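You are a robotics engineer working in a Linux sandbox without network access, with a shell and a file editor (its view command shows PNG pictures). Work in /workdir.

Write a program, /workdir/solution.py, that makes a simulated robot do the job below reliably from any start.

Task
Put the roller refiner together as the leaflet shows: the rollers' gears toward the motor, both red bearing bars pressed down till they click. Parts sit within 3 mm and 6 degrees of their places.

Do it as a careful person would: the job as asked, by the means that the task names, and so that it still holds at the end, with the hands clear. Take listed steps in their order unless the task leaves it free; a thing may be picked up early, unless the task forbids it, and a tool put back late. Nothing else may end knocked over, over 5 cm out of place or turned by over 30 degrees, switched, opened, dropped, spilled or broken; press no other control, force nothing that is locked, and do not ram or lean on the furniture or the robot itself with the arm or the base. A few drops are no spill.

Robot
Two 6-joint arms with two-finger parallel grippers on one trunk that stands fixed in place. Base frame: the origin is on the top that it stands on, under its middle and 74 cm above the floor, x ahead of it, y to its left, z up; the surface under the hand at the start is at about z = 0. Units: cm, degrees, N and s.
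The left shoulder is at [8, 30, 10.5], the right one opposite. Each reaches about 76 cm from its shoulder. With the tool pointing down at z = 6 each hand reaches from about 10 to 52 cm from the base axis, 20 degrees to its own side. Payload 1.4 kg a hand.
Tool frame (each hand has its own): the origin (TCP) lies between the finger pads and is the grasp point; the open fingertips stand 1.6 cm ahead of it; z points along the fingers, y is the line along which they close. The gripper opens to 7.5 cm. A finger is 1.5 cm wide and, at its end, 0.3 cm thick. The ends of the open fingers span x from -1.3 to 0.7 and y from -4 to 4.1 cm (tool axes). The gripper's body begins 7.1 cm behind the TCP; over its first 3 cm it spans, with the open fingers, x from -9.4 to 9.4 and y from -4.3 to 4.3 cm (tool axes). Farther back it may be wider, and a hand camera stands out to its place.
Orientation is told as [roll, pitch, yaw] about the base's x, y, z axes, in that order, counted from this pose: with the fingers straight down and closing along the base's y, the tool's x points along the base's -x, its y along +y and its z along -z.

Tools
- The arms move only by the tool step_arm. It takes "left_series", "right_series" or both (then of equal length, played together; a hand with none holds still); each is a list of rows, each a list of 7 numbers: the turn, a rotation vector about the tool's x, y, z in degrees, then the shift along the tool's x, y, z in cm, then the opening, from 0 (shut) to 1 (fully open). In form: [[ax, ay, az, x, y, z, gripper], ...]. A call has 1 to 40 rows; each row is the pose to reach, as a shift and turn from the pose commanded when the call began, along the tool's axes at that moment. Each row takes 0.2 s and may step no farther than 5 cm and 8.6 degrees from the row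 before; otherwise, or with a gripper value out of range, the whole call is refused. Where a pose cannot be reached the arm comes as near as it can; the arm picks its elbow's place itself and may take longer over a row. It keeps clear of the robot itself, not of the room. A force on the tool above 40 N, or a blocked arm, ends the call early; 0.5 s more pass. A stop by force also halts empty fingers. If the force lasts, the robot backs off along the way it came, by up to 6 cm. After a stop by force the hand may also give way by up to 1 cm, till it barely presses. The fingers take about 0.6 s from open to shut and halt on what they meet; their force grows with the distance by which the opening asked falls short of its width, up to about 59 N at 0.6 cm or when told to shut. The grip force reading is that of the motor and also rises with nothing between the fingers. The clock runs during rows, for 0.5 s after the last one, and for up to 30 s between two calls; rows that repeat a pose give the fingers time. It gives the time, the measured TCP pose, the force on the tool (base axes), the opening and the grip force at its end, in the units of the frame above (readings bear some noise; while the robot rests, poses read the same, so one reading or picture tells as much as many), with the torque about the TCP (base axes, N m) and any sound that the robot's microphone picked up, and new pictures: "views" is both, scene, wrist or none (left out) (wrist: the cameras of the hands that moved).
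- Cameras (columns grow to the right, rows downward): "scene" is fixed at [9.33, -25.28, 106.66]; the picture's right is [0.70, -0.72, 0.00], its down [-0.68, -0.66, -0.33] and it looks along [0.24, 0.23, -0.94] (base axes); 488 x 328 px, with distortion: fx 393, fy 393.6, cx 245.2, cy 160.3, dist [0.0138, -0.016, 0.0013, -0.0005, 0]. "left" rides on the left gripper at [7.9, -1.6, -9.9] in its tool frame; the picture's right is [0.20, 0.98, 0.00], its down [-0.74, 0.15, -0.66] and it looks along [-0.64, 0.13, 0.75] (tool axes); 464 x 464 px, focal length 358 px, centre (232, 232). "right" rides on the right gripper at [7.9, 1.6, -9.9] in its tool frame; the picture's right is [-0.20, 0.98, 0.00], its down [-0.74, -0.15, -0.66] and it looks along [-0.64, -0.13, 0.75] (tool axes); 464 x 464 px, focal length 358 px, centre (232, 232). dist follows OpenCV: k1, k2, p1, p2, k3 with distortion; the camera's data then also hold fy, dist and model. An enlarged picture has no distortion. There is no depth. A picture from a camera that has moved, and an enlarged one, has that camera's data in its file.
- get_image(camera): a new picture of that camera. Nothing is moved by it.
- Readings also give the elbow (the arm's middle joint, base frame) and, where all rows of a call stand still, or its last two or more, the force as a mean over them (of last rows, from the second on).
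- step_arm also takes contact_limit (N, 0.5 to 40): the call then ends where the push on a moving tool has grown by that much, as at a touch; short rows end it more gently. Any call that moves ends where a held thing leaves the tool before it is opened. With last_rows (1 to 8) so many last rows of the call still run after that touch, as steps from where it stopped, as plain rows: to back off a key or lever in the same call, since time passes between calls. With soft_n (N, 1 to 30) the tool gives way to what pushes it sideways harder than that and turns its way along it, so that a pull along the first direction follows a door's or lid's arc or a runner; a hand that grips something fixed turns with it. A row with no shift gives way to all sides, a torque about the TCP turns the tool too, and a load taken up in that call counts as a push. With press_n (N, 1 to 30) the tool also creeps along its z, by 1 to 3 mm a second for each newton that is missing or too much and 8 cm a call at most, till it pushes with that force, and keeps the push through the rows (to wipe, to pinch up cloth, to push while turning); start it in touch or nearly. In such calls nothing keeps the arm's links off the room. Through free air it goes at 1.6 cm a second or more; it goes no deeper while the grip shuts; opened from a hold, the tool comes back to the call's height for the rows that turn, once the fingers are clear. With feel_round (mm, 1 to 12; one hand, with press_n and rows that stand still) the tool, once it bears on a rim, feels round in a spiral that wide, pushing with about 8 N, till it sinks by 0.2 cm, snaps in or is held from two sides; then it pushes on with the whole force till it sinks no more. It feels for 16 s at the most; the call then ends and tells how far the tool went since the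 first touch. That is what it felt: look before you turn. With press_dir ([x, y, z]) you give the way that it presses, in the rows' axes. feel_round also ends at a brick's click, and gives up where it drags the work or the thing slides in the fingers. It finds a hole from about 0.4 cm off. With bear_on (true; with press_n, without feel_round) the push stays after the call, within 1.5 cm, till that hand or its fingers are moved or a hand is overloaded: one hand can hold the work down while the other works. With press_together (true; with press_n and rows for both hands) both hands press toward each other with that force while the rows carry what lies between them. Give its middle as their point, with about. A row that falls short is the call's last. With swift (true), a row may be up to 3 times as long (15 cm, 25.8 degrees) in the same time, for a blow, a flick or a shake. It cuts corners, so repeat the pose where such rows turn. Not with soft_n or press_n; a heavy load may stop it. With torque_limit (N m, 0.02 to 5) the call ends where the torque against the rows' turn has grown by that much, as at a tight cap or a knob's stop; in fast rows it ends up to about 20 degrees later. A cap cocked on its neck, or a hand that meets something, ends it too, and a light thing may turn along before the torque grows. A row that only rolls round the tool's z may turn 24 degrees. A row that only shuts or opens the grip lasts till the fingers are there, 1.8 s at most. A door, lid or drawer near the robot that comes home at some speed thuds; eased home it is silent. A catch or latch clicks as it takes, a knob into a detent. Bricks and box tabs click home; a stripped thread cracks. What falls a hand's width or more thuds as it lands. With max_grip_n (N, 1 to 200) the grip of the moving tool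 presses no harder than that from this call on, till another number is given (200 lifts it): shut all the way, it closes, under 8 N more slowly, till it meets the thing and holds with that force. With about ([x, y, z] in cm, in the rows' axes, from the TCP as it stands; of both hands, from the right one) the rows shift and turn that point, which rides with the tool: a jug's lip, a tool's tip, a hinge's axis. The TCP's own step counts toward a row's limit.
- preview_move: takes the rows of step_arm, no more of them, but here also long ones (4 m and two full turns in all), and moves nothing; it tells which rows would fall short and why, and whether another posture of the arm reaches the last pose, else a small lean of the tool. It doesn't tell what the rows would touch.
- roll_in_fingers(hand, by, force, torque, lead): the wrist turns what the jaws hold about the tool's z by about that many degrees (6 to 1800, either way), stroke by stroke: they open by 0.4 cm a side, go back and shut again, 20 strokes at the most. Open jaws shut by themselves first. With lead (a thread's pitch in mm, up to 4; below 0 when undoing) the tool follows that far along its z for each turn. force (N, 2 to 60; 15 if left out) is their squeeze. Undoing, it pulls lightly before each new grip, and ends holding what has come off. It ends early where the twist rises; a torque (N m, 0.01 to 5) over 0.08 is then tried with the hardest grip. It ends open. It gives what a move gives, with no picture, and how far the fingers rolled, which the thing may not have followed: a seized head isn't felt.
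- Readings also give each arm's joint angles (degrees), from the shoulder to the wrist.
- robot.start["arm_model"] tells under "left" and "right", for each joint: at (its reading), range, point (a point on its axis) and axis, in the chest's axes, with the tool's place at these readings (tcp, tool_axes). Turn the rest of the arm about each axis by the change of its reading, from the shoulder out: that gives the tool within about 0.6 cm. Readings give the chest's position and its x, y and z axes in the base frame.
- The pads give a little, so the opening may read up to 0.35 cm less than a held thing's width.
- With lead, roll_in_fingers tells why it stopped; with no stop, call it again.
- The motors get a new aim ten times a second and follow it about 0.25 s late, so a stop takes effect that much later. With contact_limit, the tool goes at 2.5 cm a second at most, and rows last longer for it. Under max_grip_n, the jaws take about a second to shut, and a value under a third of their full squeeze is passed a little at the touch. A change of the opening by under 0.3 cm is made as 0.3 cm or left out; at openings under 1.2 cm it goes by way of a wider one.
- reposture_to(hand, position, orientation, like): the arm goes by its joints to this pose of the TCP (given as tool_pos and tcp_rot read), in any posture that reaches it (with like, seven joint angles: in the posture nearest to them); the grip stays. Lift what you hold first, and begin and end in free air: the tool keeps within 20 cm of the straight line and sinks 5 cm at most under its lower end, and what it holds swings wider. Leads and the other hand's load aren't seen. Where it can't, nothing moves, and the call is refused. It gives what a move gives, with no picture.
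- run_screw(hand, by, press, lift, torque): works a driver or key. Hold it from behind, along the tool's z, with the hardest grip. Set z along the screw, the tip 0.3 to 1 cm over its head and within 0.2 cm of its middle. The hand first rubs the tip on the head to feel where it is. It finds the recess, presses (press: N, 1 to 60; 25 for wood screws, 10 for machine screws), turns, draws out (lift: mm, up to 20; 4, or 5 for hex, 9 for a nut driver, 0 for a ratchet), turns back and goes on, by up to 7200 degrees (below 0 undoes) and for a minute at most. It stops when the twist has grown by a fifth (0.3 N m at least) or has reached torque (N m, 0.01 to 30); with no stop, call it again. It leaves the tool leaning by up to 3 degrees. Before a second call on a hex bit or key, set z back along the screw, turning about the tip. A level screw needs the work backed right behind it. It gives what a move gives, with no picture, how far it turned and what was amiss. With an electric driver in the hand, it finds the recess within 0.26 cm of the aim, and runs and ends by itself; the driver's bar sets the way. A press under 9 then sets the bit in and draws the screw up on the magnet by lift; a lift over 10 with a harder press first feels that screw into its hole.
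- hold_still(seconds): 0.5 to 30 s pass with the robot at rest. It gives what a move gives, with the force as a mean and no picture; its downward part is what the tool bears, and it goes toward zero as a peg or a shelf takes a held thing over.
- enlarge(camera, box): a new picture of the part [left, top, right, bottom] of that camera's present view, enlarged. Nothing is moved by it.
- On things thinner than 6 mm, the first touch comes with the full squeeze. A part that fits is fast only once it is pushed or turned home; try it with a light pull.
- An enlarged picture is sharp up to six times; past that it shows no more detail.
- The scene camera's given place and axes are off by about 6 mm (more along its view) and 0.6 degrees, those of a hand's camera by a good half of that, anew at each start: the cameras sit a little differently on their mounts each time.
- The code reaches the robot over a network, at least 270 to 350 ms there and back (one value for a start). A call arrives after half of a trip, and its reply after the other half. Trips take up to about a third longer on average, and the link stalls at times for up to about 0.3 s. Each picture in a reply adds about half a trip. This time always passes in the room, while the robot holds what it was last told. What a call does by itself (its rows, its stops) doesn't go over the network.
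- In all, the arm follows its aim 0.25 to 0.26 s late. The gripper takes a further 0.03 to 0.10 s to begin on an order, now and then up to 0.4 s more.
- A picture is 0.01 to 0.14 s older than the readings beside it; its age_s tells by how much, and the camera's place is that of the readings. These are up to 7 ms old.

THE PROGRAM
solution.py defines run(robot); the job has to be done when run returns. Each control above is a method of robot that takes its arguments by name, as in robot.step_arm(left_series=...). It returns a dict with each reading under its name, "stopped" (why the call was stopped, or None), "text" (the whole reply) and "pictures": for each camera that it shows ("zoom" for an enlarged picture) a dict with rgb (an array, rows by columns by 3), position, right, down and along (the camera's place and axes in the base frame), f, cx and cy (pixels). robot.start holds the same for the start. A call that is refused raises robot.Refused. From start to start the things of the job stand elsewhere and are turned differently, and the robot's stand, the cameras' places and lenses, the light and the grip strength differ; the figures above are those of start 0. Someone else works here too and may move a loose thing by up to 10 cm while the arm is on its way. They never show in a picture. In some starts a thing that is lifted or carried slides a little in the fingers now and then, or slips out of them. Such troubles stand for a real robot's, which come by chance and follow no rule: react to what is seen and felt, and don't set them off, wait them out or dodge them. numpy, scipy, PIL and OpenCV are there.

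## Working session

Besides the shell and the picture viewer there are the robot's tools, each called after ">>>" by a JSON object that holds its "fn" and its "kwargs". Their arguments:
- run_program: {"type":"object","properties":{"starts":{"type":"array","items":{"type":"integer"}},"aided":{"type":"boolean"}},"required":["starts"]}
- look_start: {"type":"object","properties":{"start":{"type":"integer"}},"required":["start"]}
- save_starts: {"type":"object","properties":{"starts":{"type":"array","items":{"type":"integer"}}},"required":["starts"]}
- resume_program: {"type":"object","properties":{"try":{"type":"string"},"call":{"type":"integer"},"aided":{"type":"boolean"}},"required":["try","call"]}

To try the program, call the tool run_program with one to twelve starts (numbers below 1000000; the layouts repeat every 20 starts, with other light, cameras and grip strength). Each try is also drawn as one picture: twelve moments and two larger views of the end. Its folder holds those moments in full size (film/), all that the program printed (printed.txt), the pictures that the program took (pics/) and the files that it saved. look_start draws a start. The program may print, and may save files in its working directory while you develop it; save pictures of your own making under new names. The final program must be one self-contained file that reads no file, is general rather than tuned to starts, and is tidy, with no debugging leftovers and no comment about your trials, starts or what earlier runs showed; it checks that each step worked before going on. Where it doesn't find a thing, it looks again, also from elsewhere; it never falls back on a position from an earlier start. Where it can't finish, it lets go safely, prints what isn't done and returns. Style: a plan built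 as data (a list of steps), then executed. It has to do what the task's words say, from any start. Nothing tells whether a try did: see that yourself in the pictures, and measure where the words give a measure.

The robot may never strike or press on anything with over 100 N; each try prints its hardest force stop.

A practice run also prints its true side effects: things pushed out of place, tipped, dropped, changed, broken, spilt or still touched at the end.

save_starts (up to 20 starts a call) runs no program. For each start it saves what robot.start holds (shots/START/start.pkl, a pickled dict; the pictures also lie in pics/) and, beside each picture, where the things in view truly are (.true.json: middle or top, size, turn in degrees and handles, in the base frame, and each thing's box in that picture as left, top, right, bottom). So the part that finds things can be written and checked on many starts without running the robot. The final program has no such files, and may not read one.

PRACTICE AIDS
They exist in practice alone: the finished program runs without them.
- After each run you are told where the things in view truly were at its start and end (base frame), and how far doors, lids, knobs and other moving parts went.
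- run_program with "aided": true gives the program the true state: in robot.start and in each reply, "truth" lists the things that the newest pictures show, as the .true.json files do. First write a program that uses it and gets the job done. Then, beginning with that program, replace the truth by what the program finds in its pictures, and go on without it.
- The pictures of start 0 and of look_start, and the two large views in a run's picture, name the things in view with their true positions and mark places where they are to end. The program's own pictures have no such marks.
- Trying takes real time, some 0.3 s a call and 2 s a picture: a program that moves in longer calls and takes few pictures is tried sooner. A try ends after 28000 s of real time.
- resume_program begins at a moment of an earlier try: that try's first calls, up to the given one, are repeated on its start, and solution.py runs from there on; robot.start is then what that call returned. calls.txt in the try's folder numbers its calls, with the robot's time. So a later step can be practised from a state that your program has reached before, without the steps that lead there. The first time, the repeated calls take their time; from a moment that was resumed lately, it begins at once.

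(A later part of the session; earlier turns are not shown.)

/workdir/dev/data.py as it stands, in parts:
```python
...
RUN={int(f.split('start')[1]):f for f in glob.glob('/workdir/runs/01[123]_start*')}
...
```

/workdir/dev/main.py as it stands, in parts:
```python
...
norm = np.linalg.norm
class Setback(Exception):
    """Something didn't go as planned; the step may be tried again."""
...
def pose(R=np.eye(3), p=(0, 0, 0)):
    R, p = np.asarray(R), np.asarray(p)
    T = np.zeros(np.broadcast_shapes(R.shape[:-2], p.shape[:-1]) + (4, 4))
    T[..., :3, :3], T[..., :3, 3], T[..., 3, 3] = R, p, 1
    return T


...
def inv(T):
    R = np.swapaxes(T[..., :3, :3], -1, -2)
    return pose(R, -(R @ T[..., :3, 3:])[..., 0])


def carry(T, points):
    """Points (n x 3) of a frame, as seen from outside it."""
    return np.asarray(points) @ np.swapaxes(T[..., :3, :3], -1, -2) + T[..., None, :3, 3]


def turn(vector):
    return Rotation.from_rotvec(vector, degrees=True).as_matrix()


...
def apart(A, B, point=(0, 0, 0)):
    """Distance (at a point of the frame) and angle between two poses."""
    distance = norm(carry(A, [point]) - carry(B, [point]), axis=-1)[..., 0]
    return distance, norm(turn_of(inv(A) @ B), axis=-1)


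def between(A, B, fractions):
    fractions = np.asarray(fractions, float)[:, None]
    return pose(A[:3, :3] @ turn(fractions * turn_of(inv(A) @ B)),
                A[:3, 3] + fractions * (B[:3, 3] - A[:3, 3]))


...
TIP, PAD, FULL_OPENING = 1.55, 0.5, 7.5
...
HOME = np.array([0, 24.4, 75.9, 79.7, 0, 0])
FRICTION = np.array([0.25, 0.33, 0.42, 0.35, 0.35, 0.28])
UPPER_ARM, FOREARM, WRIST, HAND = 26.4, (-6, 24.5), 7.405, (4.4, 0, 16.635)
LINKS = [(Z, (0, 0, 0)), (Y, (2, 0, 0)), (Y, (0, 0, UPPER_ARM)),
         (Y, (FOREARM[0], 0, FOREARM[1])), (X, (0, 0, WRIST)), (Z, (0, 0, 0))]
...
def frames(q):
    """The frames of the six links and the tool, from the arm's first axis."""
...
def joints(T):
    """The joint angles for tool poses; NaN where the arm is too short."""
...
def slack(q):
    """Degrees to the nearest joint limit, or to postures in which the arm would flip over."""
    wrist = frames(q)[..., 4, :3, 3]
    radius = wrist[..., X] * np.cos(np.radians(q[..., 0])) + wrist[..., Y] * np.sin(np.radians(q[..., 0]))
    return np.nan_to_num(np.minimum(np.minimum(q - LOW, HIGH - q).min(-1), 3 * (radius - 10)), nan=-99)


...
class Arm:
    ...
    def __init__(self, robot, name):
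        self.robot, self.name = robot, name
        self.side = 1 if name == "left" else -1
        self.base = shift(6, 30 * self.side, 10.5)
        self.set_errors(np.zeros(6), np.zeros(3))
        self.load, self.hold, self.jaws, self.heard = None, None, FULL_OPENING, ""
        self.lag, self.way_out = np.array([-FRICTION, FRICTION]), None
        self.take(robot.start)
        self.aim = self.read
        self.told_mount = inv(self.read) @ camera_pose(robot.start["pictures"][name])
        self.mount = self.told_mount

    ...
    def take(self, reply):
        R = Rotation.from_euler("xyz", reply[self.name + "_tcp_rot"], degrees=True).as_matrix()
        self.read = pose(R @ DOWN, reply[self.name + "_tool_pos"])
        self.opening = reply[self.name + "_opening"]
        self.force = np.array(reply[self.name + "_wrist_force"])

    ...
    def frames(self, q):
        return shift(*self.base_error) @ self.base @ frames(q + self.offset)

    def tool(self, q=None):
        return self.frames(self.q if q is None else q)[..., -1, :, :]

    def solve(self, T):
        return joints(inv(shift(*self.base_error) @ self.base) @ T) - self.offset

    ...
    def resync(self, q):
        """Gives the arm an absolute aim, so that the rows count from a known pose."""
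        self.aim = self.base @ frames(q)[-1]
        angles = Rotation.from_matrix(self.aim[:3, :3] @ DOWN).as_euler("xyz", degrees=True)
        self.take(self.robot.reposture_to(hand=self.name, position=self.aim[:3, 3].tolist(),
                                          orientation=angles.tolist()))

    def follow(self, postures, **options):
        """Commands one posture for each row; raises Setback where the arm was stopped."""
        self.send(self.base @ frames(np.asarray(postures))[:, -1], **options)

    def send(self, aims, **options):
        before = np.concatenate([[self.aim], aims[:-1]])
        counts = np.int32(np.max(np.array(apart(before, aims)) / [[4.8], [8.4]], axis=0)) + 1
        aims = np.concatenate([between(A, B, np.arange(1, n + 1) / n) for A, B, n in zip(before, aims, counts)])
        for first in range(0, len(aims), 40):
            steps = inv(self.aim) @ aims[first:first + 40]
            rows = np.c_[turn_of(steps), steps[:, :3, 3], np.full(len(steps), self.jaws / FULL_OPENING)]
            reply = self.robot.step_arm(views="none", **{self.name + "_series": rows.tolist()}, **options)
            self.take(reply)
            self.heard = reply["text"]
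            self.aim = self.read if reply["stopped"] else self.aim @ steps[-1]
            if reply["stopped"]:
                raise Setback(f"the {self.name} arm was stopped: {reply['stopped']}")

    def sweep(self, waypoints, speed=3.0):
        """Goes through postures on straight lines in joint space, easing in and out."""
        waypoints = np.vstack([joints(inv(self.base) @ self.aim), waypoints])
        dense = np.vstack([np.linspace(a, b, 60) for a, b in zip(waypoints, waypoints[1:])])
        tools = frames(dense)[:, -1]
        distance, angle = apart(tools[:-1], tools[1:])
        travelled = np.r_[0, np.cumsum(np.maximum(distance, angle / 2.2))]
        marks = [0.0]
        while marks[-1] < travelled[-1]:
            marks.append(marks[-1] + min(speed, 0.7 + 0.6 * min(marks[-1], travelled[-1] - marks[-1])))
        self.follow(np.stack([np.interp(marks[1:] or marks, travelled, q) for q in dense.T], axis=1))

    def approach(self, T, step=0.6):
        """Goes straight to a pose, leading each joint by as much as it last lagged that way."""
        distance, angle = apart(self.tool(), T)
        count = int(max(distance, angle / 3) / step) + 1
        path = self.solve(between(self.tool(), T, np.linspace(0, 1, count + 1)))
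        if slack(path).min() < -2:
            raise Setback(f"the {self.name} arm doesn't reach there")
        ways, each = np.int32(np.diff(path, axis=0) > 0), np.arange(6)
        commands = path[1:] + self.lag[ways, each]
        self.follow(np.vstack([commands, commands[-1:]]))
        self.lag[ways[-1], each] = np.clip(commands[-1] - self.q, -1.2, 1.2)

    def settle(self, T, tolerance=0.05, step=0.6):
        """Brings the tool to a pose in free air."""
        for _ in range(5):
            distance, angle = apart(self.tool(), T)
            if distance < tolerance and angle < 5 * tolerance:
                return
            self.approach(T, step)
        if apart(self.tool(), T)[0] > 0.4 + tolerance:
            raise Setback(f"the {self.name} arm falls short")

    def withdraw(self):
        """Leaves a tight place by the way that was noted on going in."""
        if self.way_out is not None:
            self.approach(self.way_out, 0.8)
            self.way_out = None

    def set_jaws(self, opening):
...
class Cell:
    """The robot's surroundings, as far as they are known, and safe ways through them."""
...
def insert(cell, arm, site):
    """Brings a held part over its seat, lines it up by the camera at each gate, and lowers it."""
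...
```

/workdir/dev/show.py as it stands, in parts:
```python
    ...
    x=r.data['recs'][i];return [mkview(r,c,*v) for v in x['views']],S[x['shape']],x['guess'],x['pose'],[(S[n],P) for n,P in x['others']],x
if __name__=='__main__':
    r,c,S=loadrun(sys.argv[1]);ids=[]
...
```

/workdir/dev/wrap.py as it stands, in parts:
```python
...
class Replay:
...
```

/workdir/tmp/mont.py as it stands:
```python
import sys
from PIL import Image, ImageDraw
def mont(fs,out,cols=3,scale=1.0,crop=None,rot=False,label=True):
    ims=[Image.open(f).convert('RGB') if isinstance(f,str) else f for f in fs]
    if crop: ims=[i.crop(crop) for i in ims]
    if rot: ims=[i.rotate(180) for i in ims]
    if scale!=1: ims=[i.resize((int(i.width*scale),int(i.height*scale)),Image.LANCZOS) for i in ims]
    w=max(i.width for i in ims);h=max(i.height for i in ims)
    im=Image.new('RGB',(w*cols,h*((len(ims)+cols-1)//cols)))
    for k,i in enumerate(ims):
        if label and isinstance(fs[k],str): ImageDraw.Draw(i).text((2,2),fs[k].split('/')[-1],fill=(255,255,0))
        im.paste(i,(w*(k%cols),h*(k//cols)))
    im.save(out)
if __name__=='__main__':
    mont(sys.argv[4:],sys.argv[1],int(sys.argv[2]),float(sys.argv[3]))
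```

View /workdir/start0/pics/000_scene.png

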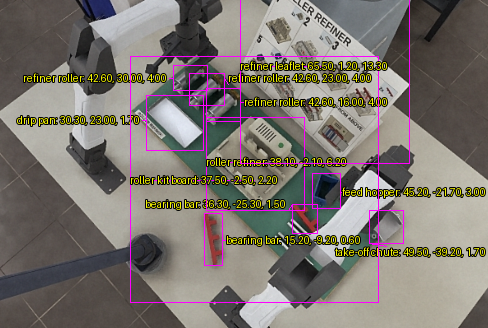

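View /workdir/runs/014_start0/film.png

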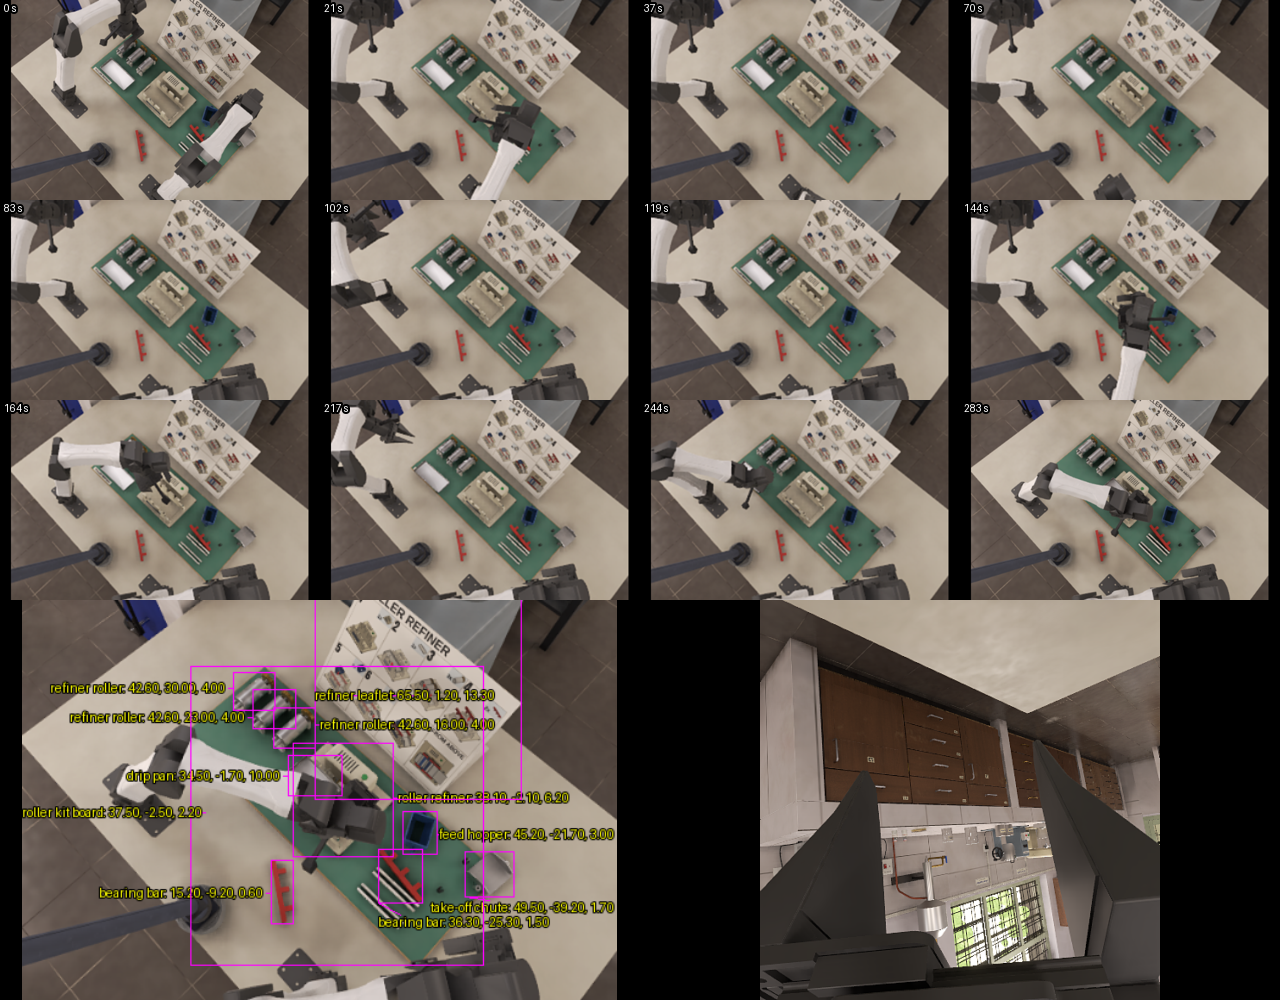

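```bash
cd /workdir && tail -n 95 runs/014_start0/trace.txt | cut -c1-200
```

```text
[70]    fit#5 sight_refiner REFINER score 0.36 worth 16.0 moved [ 0.16 -1.47  2.01] [-4.   1.   2.9]
[70]    fit#6 sight_refiner REFINER score 0.44 worth 23.9 moved [ 0.82 -0.39  1.91] [-3.3  0.7  4. ]
[70]    fit#7 sight_refiner REFINER score 0.46 worth 21.3 moved [-0.24 -1.52  0.75] [-4.8  1.9  3.9]
[70]    fit#8 sight_refiner REFINER score 0.33 worth 14.9 moved [-1.37 -1.19 -1.25] [-4.6  4.   3.9]
[70]    fit#9 sight_refiner REFINER score 0.39 worth 20.5 moved [-1.28 -1.04 -0.89] [-4.5  4.1  4.2]
[70]    fit#10 sight_refiner REFINER score 0.07 worth -1.9 moved [-0.01  0.56 -0.36] [-0.6 -0.4  2.3]
[70]    fit#11 sight_refiner REFINER score 0.10 worth 0.1 moved [1.27 0.72 0.44] [0.4 0.2 1.7]
[70]    fit#12 sight_refiner REFINER score 0.09 worth -0.6 moved [0.42 0.13 0.26] [ 0.3 -4.6 -1.6]
[70]    fit#13 sight_refiner REFINER score 0.13 worth 2.1 moved [ 1.39  0.56 -0.51] [-2.4  1.3  1.3]
[70]    fit#14 sight_refiner REFINER score 0.14 worth 2.2 moved [-4.74  1.74  0.38] [0.9 5.6 1.7]
[70]    fit#15 sight_refiner REFINER score 0.11 worth 0.6 moved [-3.12 -1.32  0.93] [-4.4  3.   0.8]
[70]    fit#16 sight_refiner REFINER score 0.12 worth 1.2 moved [-2.9  -0.48 -0.29] [-3.6  1.9  3.7]
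[70]    fit#17 sight_refiner REFINER score 0.04 worth -3.7 moved [ 0.4   0.02 -0.41] [-2.4  1.4 -1.8]
[70]    fit#18 sight_refiner REFINER score 0.06 worth -2.2 moved [ 1.09 -1.66  3.61] [-5.4 -4.   2.2]
[70]    fit#19 sight_refiner REFINER score 0.15 worth 3.3 moved [ 0.13 -0.46 -0.83] [-3.7  2.   4.2]
[70]    fit#20 sight_refiner REFINER score 0.32 worth 15.7 moved [ 0.06  0.02 -0.22] [-0.1 -0.1 -0.1]
[70]    fit#21 sight_refiner REFINER score 0.35 worth 16.9 moved [-0.14 -0.24 -0.05] [ 0.1  0.6 -0. ]
[70]    fit#22 sight_refiner REFINER score 0.33 worth 15.2 moved [ 0.17 -0.02  0.22] [-0.1 -0.   0.2]
[70]    fit#23 sight_refiner REFINER score 0.36 worth 18.1 moved [-0.18  0.08  0.02] [0.3 0.6 0.3]
[70]    fit#24 sight_refiner REFINER score 0.41 worth 17.4 moved [0.03 0.12 0.06] [ 0.2  0.2 -0.3]
[70]    fit#25 sight_refiner REFINER score 0.36 worth 16.0 moved [ 0.14 -0.28 -0.  ] [-0.1 -0.1  0. ]
[70]    fit#26 sight_refiner REFINER score 0.44 worth 23.9 moved [-0.1   0.04 -0.17] [0.3 0.1 0.1]
[70]    fit#27 sight_refiner REFINER score 0.46 worth 21.2 moved [-0.01  0.2   0.06] [-0.1  0.5 -0.2]
[70]    fit#28 sight_refiner REFINER score 0.33 worth 14.8 moved [ 0.07 -0.27  0.13] [-0.2  0.8 -0.2]
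[70]    fit#29 sight_refiner REFINER score 0.39 worth 20.5 moved [-0.06  0.03 -0.07] [-0.1  1.2  0.2]
[70]    fit#30 recognise ROLLER score 0.46 worth 15.8 moved [ 0.02 -0.01  0.49] [-2.8  2.  -0.5]
[70]    fit#31 recognise ROLLER score 0.42 worth 14.3 moved [ 0.02 -0.08  0.33] [-4.3  2.  -0.3]
[70]    fit#32 recognise ROLLER score 0.41 worth 12.6 moved [0.13 0.1  0.56] [1.8 1.1 0.4]
[70]    fit#33 recognise BAR score 0.53 worth 21.5 moved [-0.03 -0.12 -0.29] [ 0.6  1.5 -0. ]
[70]    fit#34 recognise BAR score 0.59 worth 26.4 moved [0.23 0.17 0.05] [ 0.8  0.  -0.2]
[70]    fit#35 recognise HOPPER score 0.38 worth 17.4 moved [ 0.06 -0.09  0.14] [0.7 0.1 0.2]
[70]    fit#36 recognise PAN score 0.26 worth 12.1 moved [ 0.06  0.25 -0.3 ] [ 0.9 -0.5  0.6]
[70]    fit#37 recognise CHUTE score 0.21 worth 2.3 moved [ 0.51 -0.62 -3.81] [ 118.  -114.3   26.7]
[70]    fit#38 recognise CHUTE score 0.21 worth 4.9 moved [ 0.03 -0.08 -0.31] [-0.9 -0.  -0.3]
[70]    fit#39 recognise CHUTE score 0.35 worth 10.6 moved [-0.39  0.14  0.2 ] [-0.6  0.1 -0.1]
[70] ## Step: set the pan between the walls
[70] plan_pick 5.9 left g1 open 2.5 part [30.36 23.06  0.7 ] 0.4s
[71] travel left to [27.14 31.51  9.85] qerr [-0.34  0.2  -0.33  0.18 -0.49  0.28] 0.0s
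[72]    fit#40 sight_part PAN score 0.34 worth 10.5 moved [ 0.55  0.15 -0.37] [ 0.5 -0.   0.7]
[73]   l go 5.42 to [29.44 31.61  5.01] err [-0.01 -0.    0.01] 0.27deg F [-1.  0.  1.] lag [-0.04 -0.33 -0.42 -0.32 -0.01 -0.12] [0.25 0.44 0.36 0.35 0.35 0.28]
[74]    fit#41 sight_part PAN score 0.20 worth 3.6 moved [-0.71  1.17 -1.28] [2.5 3.  6. ]
[74] ##   setback: the pan isn't where it was
[75]   l go 5.40 to [27.2  31.56  9.94] err [-0.12  0.04 -0.06] 0.14deg F [-1. -1. -1.] lag [-0.04  0.03 -0.77 -0.32 -0.01 -0.12] [-0.02  0.44  0.36  0.41  0.13  0.04]
[76] travel left to [26.84 23.55 17.  ] qerr [ 0.02 -0.49  0.78 -0.45 -0.58  0.13] 0.0s
[78] travel left to [29.23 33.06 22.02] qerr [-0.17  0.66 -0.64  0.25 -0.54  0.73] 0.0s
[80] travel left to [33.12 31.86 13.45] qerr [ 0.02 -0.28 -0.04 -0.06 -0.38  0.16] 0.0s
[81]    fit#42 recognise PAN score 0.25 worth 10.4 moved [-0.13  0.13 -0.04] [-1.   2.2 -0.4]
[81] plan_pick 7.7 left g25 open 2.5 part [27.3  24.11  0.78] 0.4s
[82] travel left to [24.36 15.39  8.88] qerr [ 0.02  0.29 -0.61  0.84  0.19 -0.46] 0.0s
[83]    fit#43 sight_part PAN score 0.25 worth 6.7 moved [ 0.14 -0.16  0.41] [-0.3 -1.   1.2]
[84]   l go 4.84 to [27.36 15.42  5.27] err [-0.01 -0.    0.04] 0.37deg F [-1. -0.  1.] lag [-0.04  0.03 -0.77 -0.48 -0.01 -0.12] [-0.11  0.41  0.51  0.41 -0.12 -0.33]
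[85]    fit#44 sight_part PAN score 0.27 worth 7.3 moved [-0.05  0.05  0.02] [0.2 0.7 0.6]
[86]   l go 0.11 to [27.44 15.46  5.27] err [-0.02 -0.08  0.03] 0.20deg F [-1.  0. -2.] lag [-0.04  0.03 -0.5  -0.48  0.04 -0.05] [ 0.08  0.18  0.51  0.17 -0.12 -0.33]
[87]   l go 0.09 to [27.44 15.46  5.27] err [ 0.06 -0.08  0.02] 0.46deg F [ 2. -2.  0.] lag [-0.04 -0.19 -0.5  -0.49  0.04 -0.05] [0.24 0.18 0.67 0.17 0.15 0.23]
[88]   l go 0.10 to [27.44 15.46  5.27] err [-0.05  0.15 -0.19] 0.24deg F [ 0. -2.  1.] lag [-0.04 -0.12 -0.5  -0.18  0.04 -0.05] [0.14 0.18 0.19 0.17 0.22 0.02]
[89]   l go 0.24 to [27.44 15.46  5.27] err [-0.09 -0.   -0.04] 0.27deg F [-2.  1. -1.] lag [ 0.11 -0.12 -0.56 -0.18  0.04 -0.12] [0.14 0.2  0.19 0.07 0.21 0.02]
[90]   l go 0.10 to [27.44 15.46  5.27] err [ 0.1  -0.08  0.06] 0.20deg F [-1.  1. -1.] lag [ 0.11 -0.12 -0.35 -0.11  0.11  0.02] [0.15 0.02 0.19 0.07 0.21 0.02]
[91]   l go 1.01 to [28.01 15.51  4.45] err [ 0.03 -0.02  0.25] 0.63deg F [-0. -1.  1.] lag [ 0.11 -0.12 -0.35 -0.3   0.11  0.02] [0.27 0.55 0.27 0.07 0.49 0.36]
[92]   l go 1.10 to [28.51 15.56  3.7 ] err [-0.    0.04 -0.02] 0.26deg F [-1. -1.  1.] lag [ 0.11 -0.12 -0.35 -0.46  0.11  0.02] [0.06 0.47 0.37 0.07 0.25 0.27]
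[93]   l go 0.69 to [28.9  15.6   3.12] err [-0.08  0.02 -0.05] 0.32deg F [-1.  0.  2.] lag [ 0.11 -0.12 -0.35 -0.71  0.11  0.02] [0.04 0.36 0.42 0.07 0.1  0.32]
[94] set_jaws left 0.00 -> 0.21 0.0s
[95]   l go 6.50 to [28.87 15.67  9.53] err [-0.16 -0.04 -0.48] 0.70deg F [-0. -0. -3.] lag [ 0.11 -0.51 -0.96 -0.71 -0.32  0.2 ] [0.04 0.36 0.42 0.48 0.1  0.32]
[96]    fit#45 sight_load PAN score 0.34 worth 10.1 moved [ 0.39  0.07 -0.38] [-0.5 -0.6  0.8]
[97] travel left to [35.65 -9.96 14.99] qerr [ 0.26 -0.96  1.48 -0.98  1.01 -0.05] 0.1s
[98]   l go 0.11 to [35.65 -9.96 14.99] err [ 0.08 -0.09  0.09] 0.77deg F [-2.  4. -2.] lag [-0.13 -0.51 -0.89 -0.71 -0.96  0.2 ] [0.04 0.47 0.42 0.75 0.1  0.36]
[99]   l go 0.15 to [35.65 -9.96 14.99] err [-0.13  0.39 -0.46] 1.34deg F [-2.  4. -2.] lag [-0.24 -0.51 -0.89 -0.71 -0.97  0.2 ] [ 0.04  0.32 -0.15  0.14  0.1   0.35]
[100]   l go 0.62 to [35.65 -9.96 14.99] err [ 0.15 -0.38  0.44] 1.09deg F [-0.  2. -2.] lag [-0.08 -0.83  0.44 -0.69 -0.72  0.3 ] [ 0.04  0.32 -0.15  0.14  0.1   0.35]
[101]   l go 0.60 to [35.65 -9.96 14.99] err [-0.06 -0.21  0.14] 0.49deg F [ 2. -3.  1.] lag [-0.08 -1.2   0.44 -0.69 -0.72  0.3 ] [ 0.08  0.32  0.86 -0.27 -0.32  0.28]
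[102]   l go 0.26 to [35.65 -9.96 14.99] err [ 0.02 -0.03 -0.16] 0.15deg F [ 1. -3. -1.] lag [-0.08 -1.07  0.44 -0.2  -0.76  0.42] [ 0.06  0.32  0.26 -0.27 -0.32  0.28]
[103]    fit#46 sight_load PAN score 0.35 worth 10.3 moved [-0.   -0.01 -0.04] [ 0.  -0.2  0.8]
[103]    fit#47 sight_refiner REFINER score 0.35 worth 9.2 moved [-0.05  0.06  0.77] [0.1 0.9 0.9]
[104]   l go 1.01 to [35.58 -9.94 15.84] err [-0.07 -0.01 -0.6 ] 0.58deg F [-3.  6. -4.] lag [-0.08 -1.07 -1.2  -0.2  -0.76  0.3 ] [ 0.17  0.55  0.26  0.8  -0.26  0.28]
[105]   l go 0.60 to [35.58 -9.94 15.84] err [-0.05 -0.08  0.02] 0.31deg F [ 0. -1. -1.] lag [-0.08 -1.07 -0.25 -0.2  -0.76  0.14] [ 0.22  0.07  0.26  0.23 -0.43  0.28]
[106]    fit#48 sight_load PAN score 0.38 worth 11.5 moved [ 0.04  0.01 -0.03] [-0.1 -0.1 -0.1]
[106]    fit#49 sight_refiner REFINER score 0.33 worth 8.5 moved [ 0.5   0.09 -0.36] [-0.3 -0.6 -0.8]
[107]   l go 0.59 to [35.96 -9.83 15.51] err [-0.    0.05 -0.41] 0.67deg F [ 4. -6.  2.] lag [-0.08 -1.2  -0.25 -0.43 -0.72  0.14] [ 0.2   0.07  0.28  0.23 -0.43  0.35]
[108]   l go 0.41 to [35.96 -9.83 15.51] err [-0.05 -0.05 -0.05] 0.18deg F [ 2. -6.  1.] lag [-0.03 -0.98 -0.25 -0.05 -0.72  0.14] [ 0.2   0.07 -0.21  0.23 -0.49  0.47]
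[109]   l go 3.16 to [35.96 -9.83 12.31] err [ 0.17  0.06 -0.07] 0.31deg F [ 2. -5. -0.] lag [-0.03 -1.2  -0.25 -0.32 -0.76  0.14] [-0.02  0.07  0.25  0.23 -0.49  0.55]
[110]   l go 0.19 to [35.96 -9.83 12.31] err [0.04 0.1  0.01] 0.20deg F [ 2. -5. -0.] lag [-0.15 -0.71 -0.25  0.31 -0.84  0.14] [-0.02  0.07 -0.59  0.23 -0.49  0.35]
[111]   l go 0.11 to [35.96 -9.83 12.31] err [-0.11  0.14 -0.11] 0.24deg F [-0.  2. -1.] lag [-0.11 -0.71 -1.2   0.31 -0.82 -0.01] [-0.02  0.55 -0.59  0.71 -0.49  0.35]
[112]   l go 0.21 to [35.96 -9.83 12.31] err [ 0.04 -0.04  0.07] 0.18deg F [-3.  4. -4.] lag [-0.11 -0.71 -0.37  0.31 -0.82 -0.1 ] [-0.01  0.16 -0.59  0.16 -0.45  0.35]
[113]   l go 0.09 to [35.96 -9.83 12.31] err [ 0.03 -0.07  0.07] 0.38deg F [ 0.  0. -1.] lag [-0.11 -1.   -0.37 -0.12 -0.82  0.29] [-0.03  0.16  0.08  0.16 -0.51  0.35]
[114]    fit#50 sight_load PAN score 0.34 worth 10.0 moved [ 0.09  0.02 -0.02] [ 0.  -0.2  0.1]
[114]    fit#51 sight_refiner REFINER score 0.35 worth 10.3 moved [-0.07 -0.12  0.05] [ 0.3 -0.2 -0.5]
[115]   l go 0.26 to [35.73 -9.93 12.33] err [ 0.02  0.03 -0.25] 0.21deg F [ 3. -4.  0.] lag [-0.2  -0.96 -0.37  0.32 -0.95  0.29] [-0.03  0.16 -0.52  0.16 -0.51  0.46]
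[116]   l go 0.25 to [35.73 -9.93 12.33] err [-0.04  0.01 -0.28] 0.23deg F [ 1.  1. -1.] lag [-0.18 -0.96 -0.83  0.32 -0.99  0.29] [-0.03  0.08 -0.52  0.44 -0.51  0.54]
[117]   l go 0.28 to [35.73 -9.93 12.33] err [0.1  0.08 0.22] 0.26deg F [-1.  1. -3.] lag [-0.18 -0.88 -0.51  0.32 -0.79  0.29] [-0.11  0.08 -0.52  0.17 -0.51  0.51]
[118]   l go 0.25 to [35.73 -9.93 12.33] err [-0.14 -0.11  0.18] 0.27deg F [-0.  0. -1.] lag [ 0.05 -0.88 -0.51  0.16 -0.79  0.28] [-0.11  0.17 -0.31  0.17 -0.44  0.51]
[119]   l go 0.25 to [35.73 -9.93 12.33] err [-0.06 -0.05  0.14] 0.17deg F [ 1. -2. -0.] lag [ 0.05 -0.88 -0.51  0.06 -0.79  0.35] [ 0.01  0.25 -0.17  0.17 -0.34  0.51]
[120]   l go 4.94 to [35.73 -9.93  7.53] err [-0.47 -0.36  3.52] 4.31deg F [ 2. -0. 13.] lag [ 0.05 -0.88 -0.51 -1.2  -0.79  0.35] [1.2  1.2  1.2  0.17 1.2  0.73]
[121]   l go 3.57 to [35.73 -9.93  7.53] err [-0.47 -0.36  3.52] 4.31deg F [ 2. -0. 13.] lag [ 0.05 -0.88 -0.51 -1.2  -0.79  0.35] [1.2  1.2  1.2  0.17 1.2  0.73]
[121] ##   setback: row 1 steps farther than a row can; nothing moved
[122]   l go 4.52 to [35.73 -9.93 15.53] err [-0.47 -0.36 -4.48] 4.31deg F [ 2. -0. 13.] lag [ 0.05 -0.88 -0.51 -1.2  -0.79  0.35] [1.2  1.2  1.2  0.17 1.2  0.73]
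[122] ##   setback: row 1 steps farther than a row can; nothing moved
[122] ## Not done: set the pan between the walls; lay a roller into the chute's end slots; lay a roller into the middle slots; lay a roller into the last slots; click a bar onto the motor's wall; clic
```

```bash
cd /workdir && cat > tmp/u1.py <<'E'
from data import *
r=wrap.Replay('runs/014_start0')
for i in (114,120):
    n,k,rep=r.log[i];print(n,{a:b for a,b in rep.items() if a not in('pictures','text','truth')})
    for t in rep.get('truth',[]):print('   ',t)
print(r.log[120][2]['text'][:1500])
E
./py tmp/u1.py | cut -c1-900; cat runs/014_start0/calls.txt | tail -5 | cut -c1-200
```

```text
get_image {'stopped': None, 'taken': ''}
    {'name': 'drip pan', 'centre': [34.7, -1.6, 10.6], 'size': [17.0, 7.4, 1.6], 'yaw': -91.0, 'tilt': 1, 'foot_top_z': [9.7, 11.5]}
    {'name': 'refiner roller', 'centre': [42.6, 16.0, 4.0], 'size': [4.0, 4.0, 11.8], 'yaw': -90.0, 'tilt': 90, 'foot_top_z': [2.0, 6.0]}
    {'name': 'refiner roller', 'centre': [42.6, 23.0, 4.0], 'size': [4.0, 4.0, 11.8], 'yaw': -90.0, 'tilt': 90, 'foot_top_z': [2.0, 6.0]}
    {'name': 'refiner roller', 'centre': [42.6, 30.0, 4.0], 'size': [4.0, 4.0, 11.8], 'yaw': -90.0, 'tilt': 90, 'foot_top_z': [2.0, 6.0]}
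    {'name': 'feed hopper', 'centre': [45.2, -21.7, 3.0], 'size': [5.4, 9.9, 4.2], 'yaw': -66.0, 'tilt': 0, 'foot_top_z': [0.9, 5.1]}
    {'name': 'take-off chute', 'centre': [49.5, -39.2, 1.7], 'size': [6.3, 9.9, 4.1], 'yaw': 82.0, 'tilt': 21, 'foot_top_z': [-1.5, 4.9]}
    {'name': 'bearing bar', 'centre': [36.3, -25.3, 1.5], 'size': [13.6, 1.2, 2.9], 'yaw': -99.0, 'tilt': 90, 'foot_top_z': [0.9, 2.1]}
    {'name': 'bearing bar', 'centre': [15.2, -9.2, 0.6], 'size': [13.6, 1.2, 2.9], 'yaw': -123.0, 'tilt': 90, 'foot_top_z': [0.0, 1.2]}
    {'name': 'roller refiner', 'centre': [38.1, -2.1, 6.2], 'size': [21.8, 18.8, 10.6], 'yaw': -90.0, 'tilt': 0, 'foot_top_z': [0.9, 11.5]}
    {'name': 'roller kit board', 'centre': [37.5, -2.5, 2.2], 'size': [76.0, 28.0, 4.3], 'yaw': -90.0, 'tilt': 0, 'foot_top_z': [0.0, 4.3]}
    {'name': 'refiner leaflet', 'centre': [65.5, 1.2, 13.3], 'size': [42.0, 19.3, 26.5], 'yaw': -93.0, 'tilt': 0, 'foot_top_z': [0.0, 26.5]}
step_arm {'stopped': None, 'time': 282.4, 'left_tool_pos': [34.23, -10.71, 11.12], 'left_tcp_rot': [-4.9, -35.8, 1.8], 'left_wrist_force': [1.7, -0.4, 13.3], 'left_moment': [0.39, 0.56, -0.12], 'left_opening': 0.21, 'left_grasp_force': 58.6, 'left_joint angles': [60.8, 35.1, 0.0, 64.4, 57.4, 118.5, 55.1], 'left_elbow': [14.39, 14.99, 32.11], 'right_tool_pos': [25.68, -43.87, 27.14], 'right_tcp_rot': [-0.1, -40.2, -34.6], 'right_wrist_force': [0.4, -0.5, -0.9], 'right_moment': [-0.07, -0.02, 0.03], 'right_opening': 7.49, 'right_grasp_force': 0.1, 'right_joint angles': [-35.3, -24.9, 0.0, 95.3, 69.4, 89.7, -0.5], 'right_elbow': [-1.5, -24.69, 34.41], "left joints allow a turn about the tool's z of": [180.0, -60.0], 'chest position': [-0.01, -0.0, 10.49], 'chest axes': [[1.0, 0.0, 0.0001], [0.0, 1.0, 0.0], [-0.0001, 0.0, 1.0]]}
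    {'name': 'drip pan', 'centre': [34.5, -1.7, 10.0], 'size': [17.0, 7.4, 1.6], 'yaw': -92.0, 'tilt': 2, 'foot_top_z': [8.8, 11.2]}
    {'name': 'refiner roller', 'centre': [42.6, 16.0, 4.0], 'size': [4.0, 4.0, 11.8], 'yaw': -90.0, 'tilt': 90, 'foot_top_z': [2.0, 6.0]}
    {'name': 'refiner roller', 'centre': [42.6, 23.0, 4.0], 'size': [4.0, 4.0, 11.8], 'yaw': -90.0, 'tilt': 90, 'foot_top_z': [2.0, 6.0]}
    {'name': 'refiner roller', 'centre': [42.6, 30.0, 4.0], 'size': [4.0, 4.0, 11.8], 'yaw': -90.0, 'tilt': 90, 'foot_top_z': [2.0, 6.0]}
    {'name': 'feed hopper', 'centre': [45.2, -21.7, 3.0], 'size': [5.4, 9.9, 4.2], 'yaw': -66.0, 'tilt': 0, 'foot_top_z': [0.9, 5.1]}
    {'name': 'take-off chute', 'centre': [49.5, -39.2, 1.7], 'size': [6.3, 9.9, 4.1], 'yaw': 82.0, 'tilt': 21, 'foot_top_z': [-1.5, 4.9]}
    {'name': 'bearing bar', 'centre': [36.3, -25.3, 1.5], 'size': [13.6, 1.2, 2.9], 'yaw': -99.0, 'tilt': 90, 'foot_top_z': [0.9, 2.1]}
    {'name': 'bearing bar', 'centre': [15.2, -9.2, 0.6], 'size': [13.6, 1.2, 2.9], 'yaw': -123.0, 'tilt': 90, 'foot_top_z': [0.0, 1.2]}
    {'name': 'roller refiner', 'centre': [38.1, -2.1, 6.2], 'size': [21.8, 18.8, 10.6], 'yaw': -90.0, 'tilt': 0, 'foot_top_z': [0.9, 11.5]}
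    {'name': 'roller kit board', 'centre': [37.5, -2.5, 2.2], 'size': [76.0, 28.0, 4.3], 'yaw': -90.0, 'tilt': 0, 'foot_top_z': [0.0, 4.3]}
    {'name': 'refiner leaflet', 'centre': [65.5, 1.2, 13.3], 'size': [42.0, 19.3, 26.5], 'yaw': -93.0, 'tilt': 0, 'foot_top_z': [0.0, 26.5]}
time: 282.4
left_tool_pos: [34.23, -10.71, 11.12]
left_tcp_rot: [-4.9, -35.8, 1.8]
left_wrist_force: [1.7, -0.4, 13.3]
left_moment: [0.39, 0.56, -0.12]
left_opening: 0.21
left_grasp_force: 58.6
left_joint angles: [60.8, 35.1, 0.0, 64.4, 57.4, 118.5, 55.1]
left_elbow: [14.39, 14.99, 32.11]
right_tool_pos: [25.68, -43.87, 27.14]
right_tcp_rot: [-0.1, -40.2, -34.6]
right_wrist_force: [0.4, -0.5, -0.9]
right_moment: [-0.07, -0.02, 0.03]
right_opening: 7.49
right_grasp_force: 0.1
right_joint angles: [-35.3, -24.9, 0.0, 95.3, 69.4, 89.7, -0.5]
right_elbow: [-1.5, -24.69, 34.41]
left joints allow a turn about the tool's z of: [180.0, -60.0]
chest position: [-0.01, -0.0, 10.49]
chest axes: [[1.0, 0.0, 0.0001], [0.0, 1.0, 0.0], [-0.0001, 0.0, 1.0]]
116 275.5 s step_arm
117 277.0 s step_arm
118 278.3 s step_arm
119 279.6 s step_arm
120 282.4 s step_arm
```

```bash
cd /workdir && cat > tmp/u2.py <<'E'
from data import *
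from scipy.spatial.transform import Rotation as Ro
def jac(q):
    F=m.frames(q);p=F[-1,:3,3];J=[]
    for k,(ax,_) in enumerate(m.LINKS):
        a=F[k,:3,ax];J.append(np.r_[np.cross(a,p-F[k,:3,3])/100,a])
    return np.array(J)
def replay(run):
    r=wrap.Replay(run);c=m.Cell(r);out=[]
    for i,(n,k,rep) in enumerate(r.log):
        if isinstance(rep,tuple) or n=='get_image':continue
        for a in c.arms:
            a.take(rep)
            if n=='reposture_to' and k['hand']==a.name:a.aim=m.pose(Ro.from_euler('xyz',k['orientation'],degrees=True).as_matrix()@m.DOWN,k['position'])
            if n=='step_arm' and a.name+'_series' in k:
                row=k[a.name+'_series'][-1];a.aim=a.aim@m.pose(m.turn(row[:3]),row[3:6])
                q=a.q;dq=m.joints(m.inv(a.base)@a.aim)-q;tau=-jac(q)@np.r_[rep[a.name+'_wrist_force'],rep[a.name+'_moment']]
                out.append((i,q,dq,tau))
    return out
if __name__=='__main__':
    o=replay('runs/014_start0');D=np.array([x[2] for x in o]);T=np.array([x[3] for x in o])
    for x in o[-12:]:print(x[0],x[2],x[3])
    for j in range(6):
        k=(D[:,j]@T[:,j])/(D[:,j]@D[:,j]);print(j,k,k*57.3,np.std(T[:,j]-k*D[:,j]))
E
./py tmp/u2.py
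```

```text
108 [-0.03 -0.98 -0.21 -0.05 -0.49  0.47] [ 0.72  0.34  1.31  1.5  -0.25  0.25]
109 [-0.02 -1.33  0.25 -0.32 -0.76  0.55] [ 0.77 -0.27  0.82  1.16 -0.32  0.27]
110 [-0.15 -0.71 -0.58  0.3  -0.84  0.35] [ 0.4  -0.16  1.01  1.3  -0.2   0.3 ]
111 [-0.11  0.55 -1.29  0.71 -0.82 -0.01] [-0.36 -0.44 -0.58 -0.35  0.02 -0.02]
112 [-0.01  0.15 -0.37  0.16 -0.45 -0.09] [-0.21 -1.64 -2.08 -1.33 -0.08 -0.11]
113 [-0.02 -1.    0.08 -0.13 -0.51  0.3 ] [-0.03 -0.56 -0.33  0.01 -0.07  0.08]
115 [-0.2  -0.96 -0.52  0.31 -0.95  0.45] [-0.03 -0.03  0.97  1.17 -0.09  0.24]
116 [-0.21  0.1  -0.86  0.46 -1.    0.51] [-0.63 -0.37 -0.22  0.02  0.11  0.06]
117 [-0.01 -0.92 -0.48  0.14 -0.76  0.61] [ 0.09 -1.09 -0.86 -0.24 -0.2   0.09]
118 [-0.16  0.24 -0.32  0.19 -0.52  0.06] [-0.03 -0.31 -0.29 -0.12 -0.07 -0.01]
119 [ 0.15  0.26 -0.42  0.24 -0.29  0.49] [ 0.43 -0.08  0.44  0.59 -0.2   0.1 ]
120 [-0.55  3.18  2.56 -2.61  2.88 -1.98] [-0.46  5.67  3.91  0.58  0.45 -0.23]
0 0.38884182671975387 22.280636671041897 0.3136104708097325
1 0.5204107055398941 29.819533427435932 0.720133213545712
2 1.1711043455334953 67.10427899906928 0.623905100724057
3 -0.39505632042661 -22.63672716044475 0.5803174626407681
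4 0.10816121023772987 6.197637346621922 0.16463577104951235
5 0.14415970665480957 8.260351191320588 0.10344854374600353
```

```bash
cd /workdir && python3 - <<'E'
import re
p='dev/src/30_arm.py';s=open(p).read()
s=s.replace('''FRICTION = np.array([0.25, 0.33, 0.42, 0.35, 0.35, 0.28])
''','''# For each joint: how far friction keeps it from its aim, a dying shake that
# frees it, and its stiffness in N cm for each degree.
FRICTION = np.array([0.2, 0.6, 0.33, 0.28, 0.27, 0.22])
SHAKE = np.outer((-1) ** np.arange(10) * np.linspace(1, 0.1, 10), [0.4, 0.9, 0.6, 0.5, 0.5, 0.4])
STIFFNESS = np.radians([8000, 8000, 8000, 1000, 1000, 1000])
''')
s=s.replace('''        self.lag, self.way_out = np.array([-FRICTION, FRICTION]), None
        self.take(robot.start)
        self.aim = self.read
''','''        self.take(robot.start)
        self.aim, self.goal, self.sag, self.way_out = self.read, self.q, np.zeros(6), None
''')
s=s.replace("[[4.8], [8.4]]","[[4.5], [7.5]]")
s=s.replace('''        self.aim = self.base @ frames(q)[-1]
        angles''','''        self.aim, self.goal = self.base @ frames(q)[-1], q
        angles''')
s=s.replace('''            if reply["stopped"]:
                raise''','''            if reply["stopped"]:
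                self.goal = self.q
                raise''')
a=s.index("    def sweep(");b=s.index("    def withdraw(")
s=s[:a]+'''    def sweep(self, waypoints, speed=3.0):
        """Goes through postures on straight lines in joint space, easing in and out."""
        waypoints = np.vstack([self.goal, waypoints])
        dense = np.vstack([np.linspace(a, b, 60) for a, b in zip(waypoints, waypoints[1:])])
        tools = frames(dense)[:, -1]
        distance, angle = apart(tools[:-1], tools[1:])
        travelled = np.r_[0, np.cumsum(np.maximum(distance, angle / 2.2))]
        marks = [0.0]
        while marks[-1] < travelled[-1]:
            marks.append(marks[-1] + min(speed, 0.7 + 0.6 * min(marks[-1], travelled[-1] - marks[-1])))
        self.goal = waypoints[-1]
        self.follow(np.stack([np.interp(marks[1:] or marks, travelled, q) for q in dense.T], axis=1))

    def approach(self, T, step=0.4):
        """Goes straight to a pose, leading each joint by what its friction takes."""
        start = self.tool(self.goal)
        distance, angle = apart(start, T)
        count = int(max(distance, angle / 3) / step) + 2
        path = self.solve(between(start, T, np.linspace(0, 1, count + 1)))
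        if slack(path).min() < -2:
            raise Setback(f"the {self.name} arm doesn't reach there")
        self.goal = path[-1]
        self.follow(path[1:] + FRICTION * np.clip((path[-1] - path[0]) / 0.15, -1, 1))

    def settle(self, T, tolerance):
        """Brings the tool to a pose in free air, and learns how far the joints sag there."""
        self.approach(T, 0.6)
        for gain in (0.9, 0.7, 0.5, 0.4, 0.4):
            self.follow(self.goal + SHAKE)
            self.sag = np.clip(self.sag + gain * (self.goal - self.q), -5, 5)
            distance, angle = apart(self.tool(), T)
            if norm((self.tool() - T)[:2, 3]) < tolerance and max(distance, angle / 3) < 2 * tolerance:
                return
        if distance > 0.6 + tolerance:
            raise Setback(f"the {self.name} arm falls short")

    def relax(self):
        """Aims at where the arm is, so that it no longer pushes on anything."""
        self.sag, self.goal = np.zeros(6), self.q
        self.follow([self.goal] * 2)

    def push(self, force):
        """Builds up a downward force at the fingertips by aiming each joint past its place, and lets off."""
        links = self.frames(self.goal)
        tip = carry(links[-1], [(0, 0, TIP)])[0]
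        torques = [np.cross(tip - T[:3, 3], (0, 0, -force)) @ T[:3, axis] for T, (axis, _) in zip(links, LINKS)]
        self.follow(self.goal + np.outer(np.minimum(np.arange(1, 16) / 12, 1), torques / STIFFNESS))
        heard = self.heard
        self.follow(self.goal + np.outer(np.linspace(0.8, 0, 5), torques / STIFFNESS))
        return heard

'''+s[b:]
s=s.replace('''        self.send(self.base @ frames(np.asarray(postures))[:, -1], **options)''','''        self.send(self.base @ frames(postures + self.sag)[:, -1])''')
s=s.replace("def follow(self, postures, **options):","def follow(self, postures):").replace("def send(self, aims, **options):","def send(self, aims):").replace("rows.tolist()}, **options)","rows.tolist()})")
open(p,'w').write(s)
E
cat > solution.py <<'E'
import sys;sys.path.insert(0,'/workdir/dev')
import main, devrun
def run(robot):
    devrun.run(robot, main)
E
```

```text
(no output)
```

```bash
cd /workdir && cat > tmp/u3.py <<'E'
from data import *
for s in range(0,19,2):
    r=wrap.Replay(RUN[s]);print(s,[(round(p['f'],1),p['cx'],p['cy'],p['rgb'].shape[:2]) for k,p in r.start['pictures'].items() if k!='scene'])
E
./py tmp/u3.py; grep -n "FOCAL\|IMAGE" dev/src/*.py
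```

```text
0 [(358.1, 232.0, 232.0, (464, 464)), (358.1, 232.0, 232.0, (464, 464))]
2 [(358.1, 232.0, 232.0, (464, 464)), (358.1, 232.0, 232.0, (464, 464))]
4 [(358.1, 232.0, 232.0, (464, 464)), (358.1, 232.0, 232.0, (464, 464))]
6 [(358.1, 232.0, 232.0, (464, 464)), (358.1, 232.0, 232.0, (464, 464))]
8 [(358.1, 232.0, 232.0, (464, 464)), (358.1, 232.0, 232.0, (464, 464))]
10 [(358.1, 232.0, 232.0, (464, 464)), (358.1, 232.0, 232.0, (464, 464))]
12 [(358.1, 232.0, 232.0, (464, 464)), (358.1, 232.0, 232.0, (464, 464))]
14 [(358.1, 232.0, 232.0, (464, 464)), (358.1, 232.0, 232.0, (464, 464))]
16 [(358.1, 232.0, 232.0, (464, 464)), (358.1, 232.0, 232.0, (464, 464))]
18 [(358.1, 232.0, 232.0, (464, 464)), (358.1, 232.0, 232.0, (464, 464))]
dev/src/40_vision.py:5:IMAGE, FOCAL, LAST_ROW = 464, 358.0, 380
dev/src/40_vision.py:30:    free = np.ones((IMAGE, IMAGE), np.float32)
dev/src/40_vision.py:35:            pixels = np.int32(local[:, :2] / local[:, 2:] * FOCAL + IMAGE / 2)
dev/src/40_vision.py:111:        shown = ((pixels > 3) & (pixels < (IMAGE - 4, LAST_ROW))).all(1)
dev/src/60_cell.py:133:        pixels = local[..., :2] / np.maximum(local[..., 2:], 1) * FOCAL + IMAGE / 2
```

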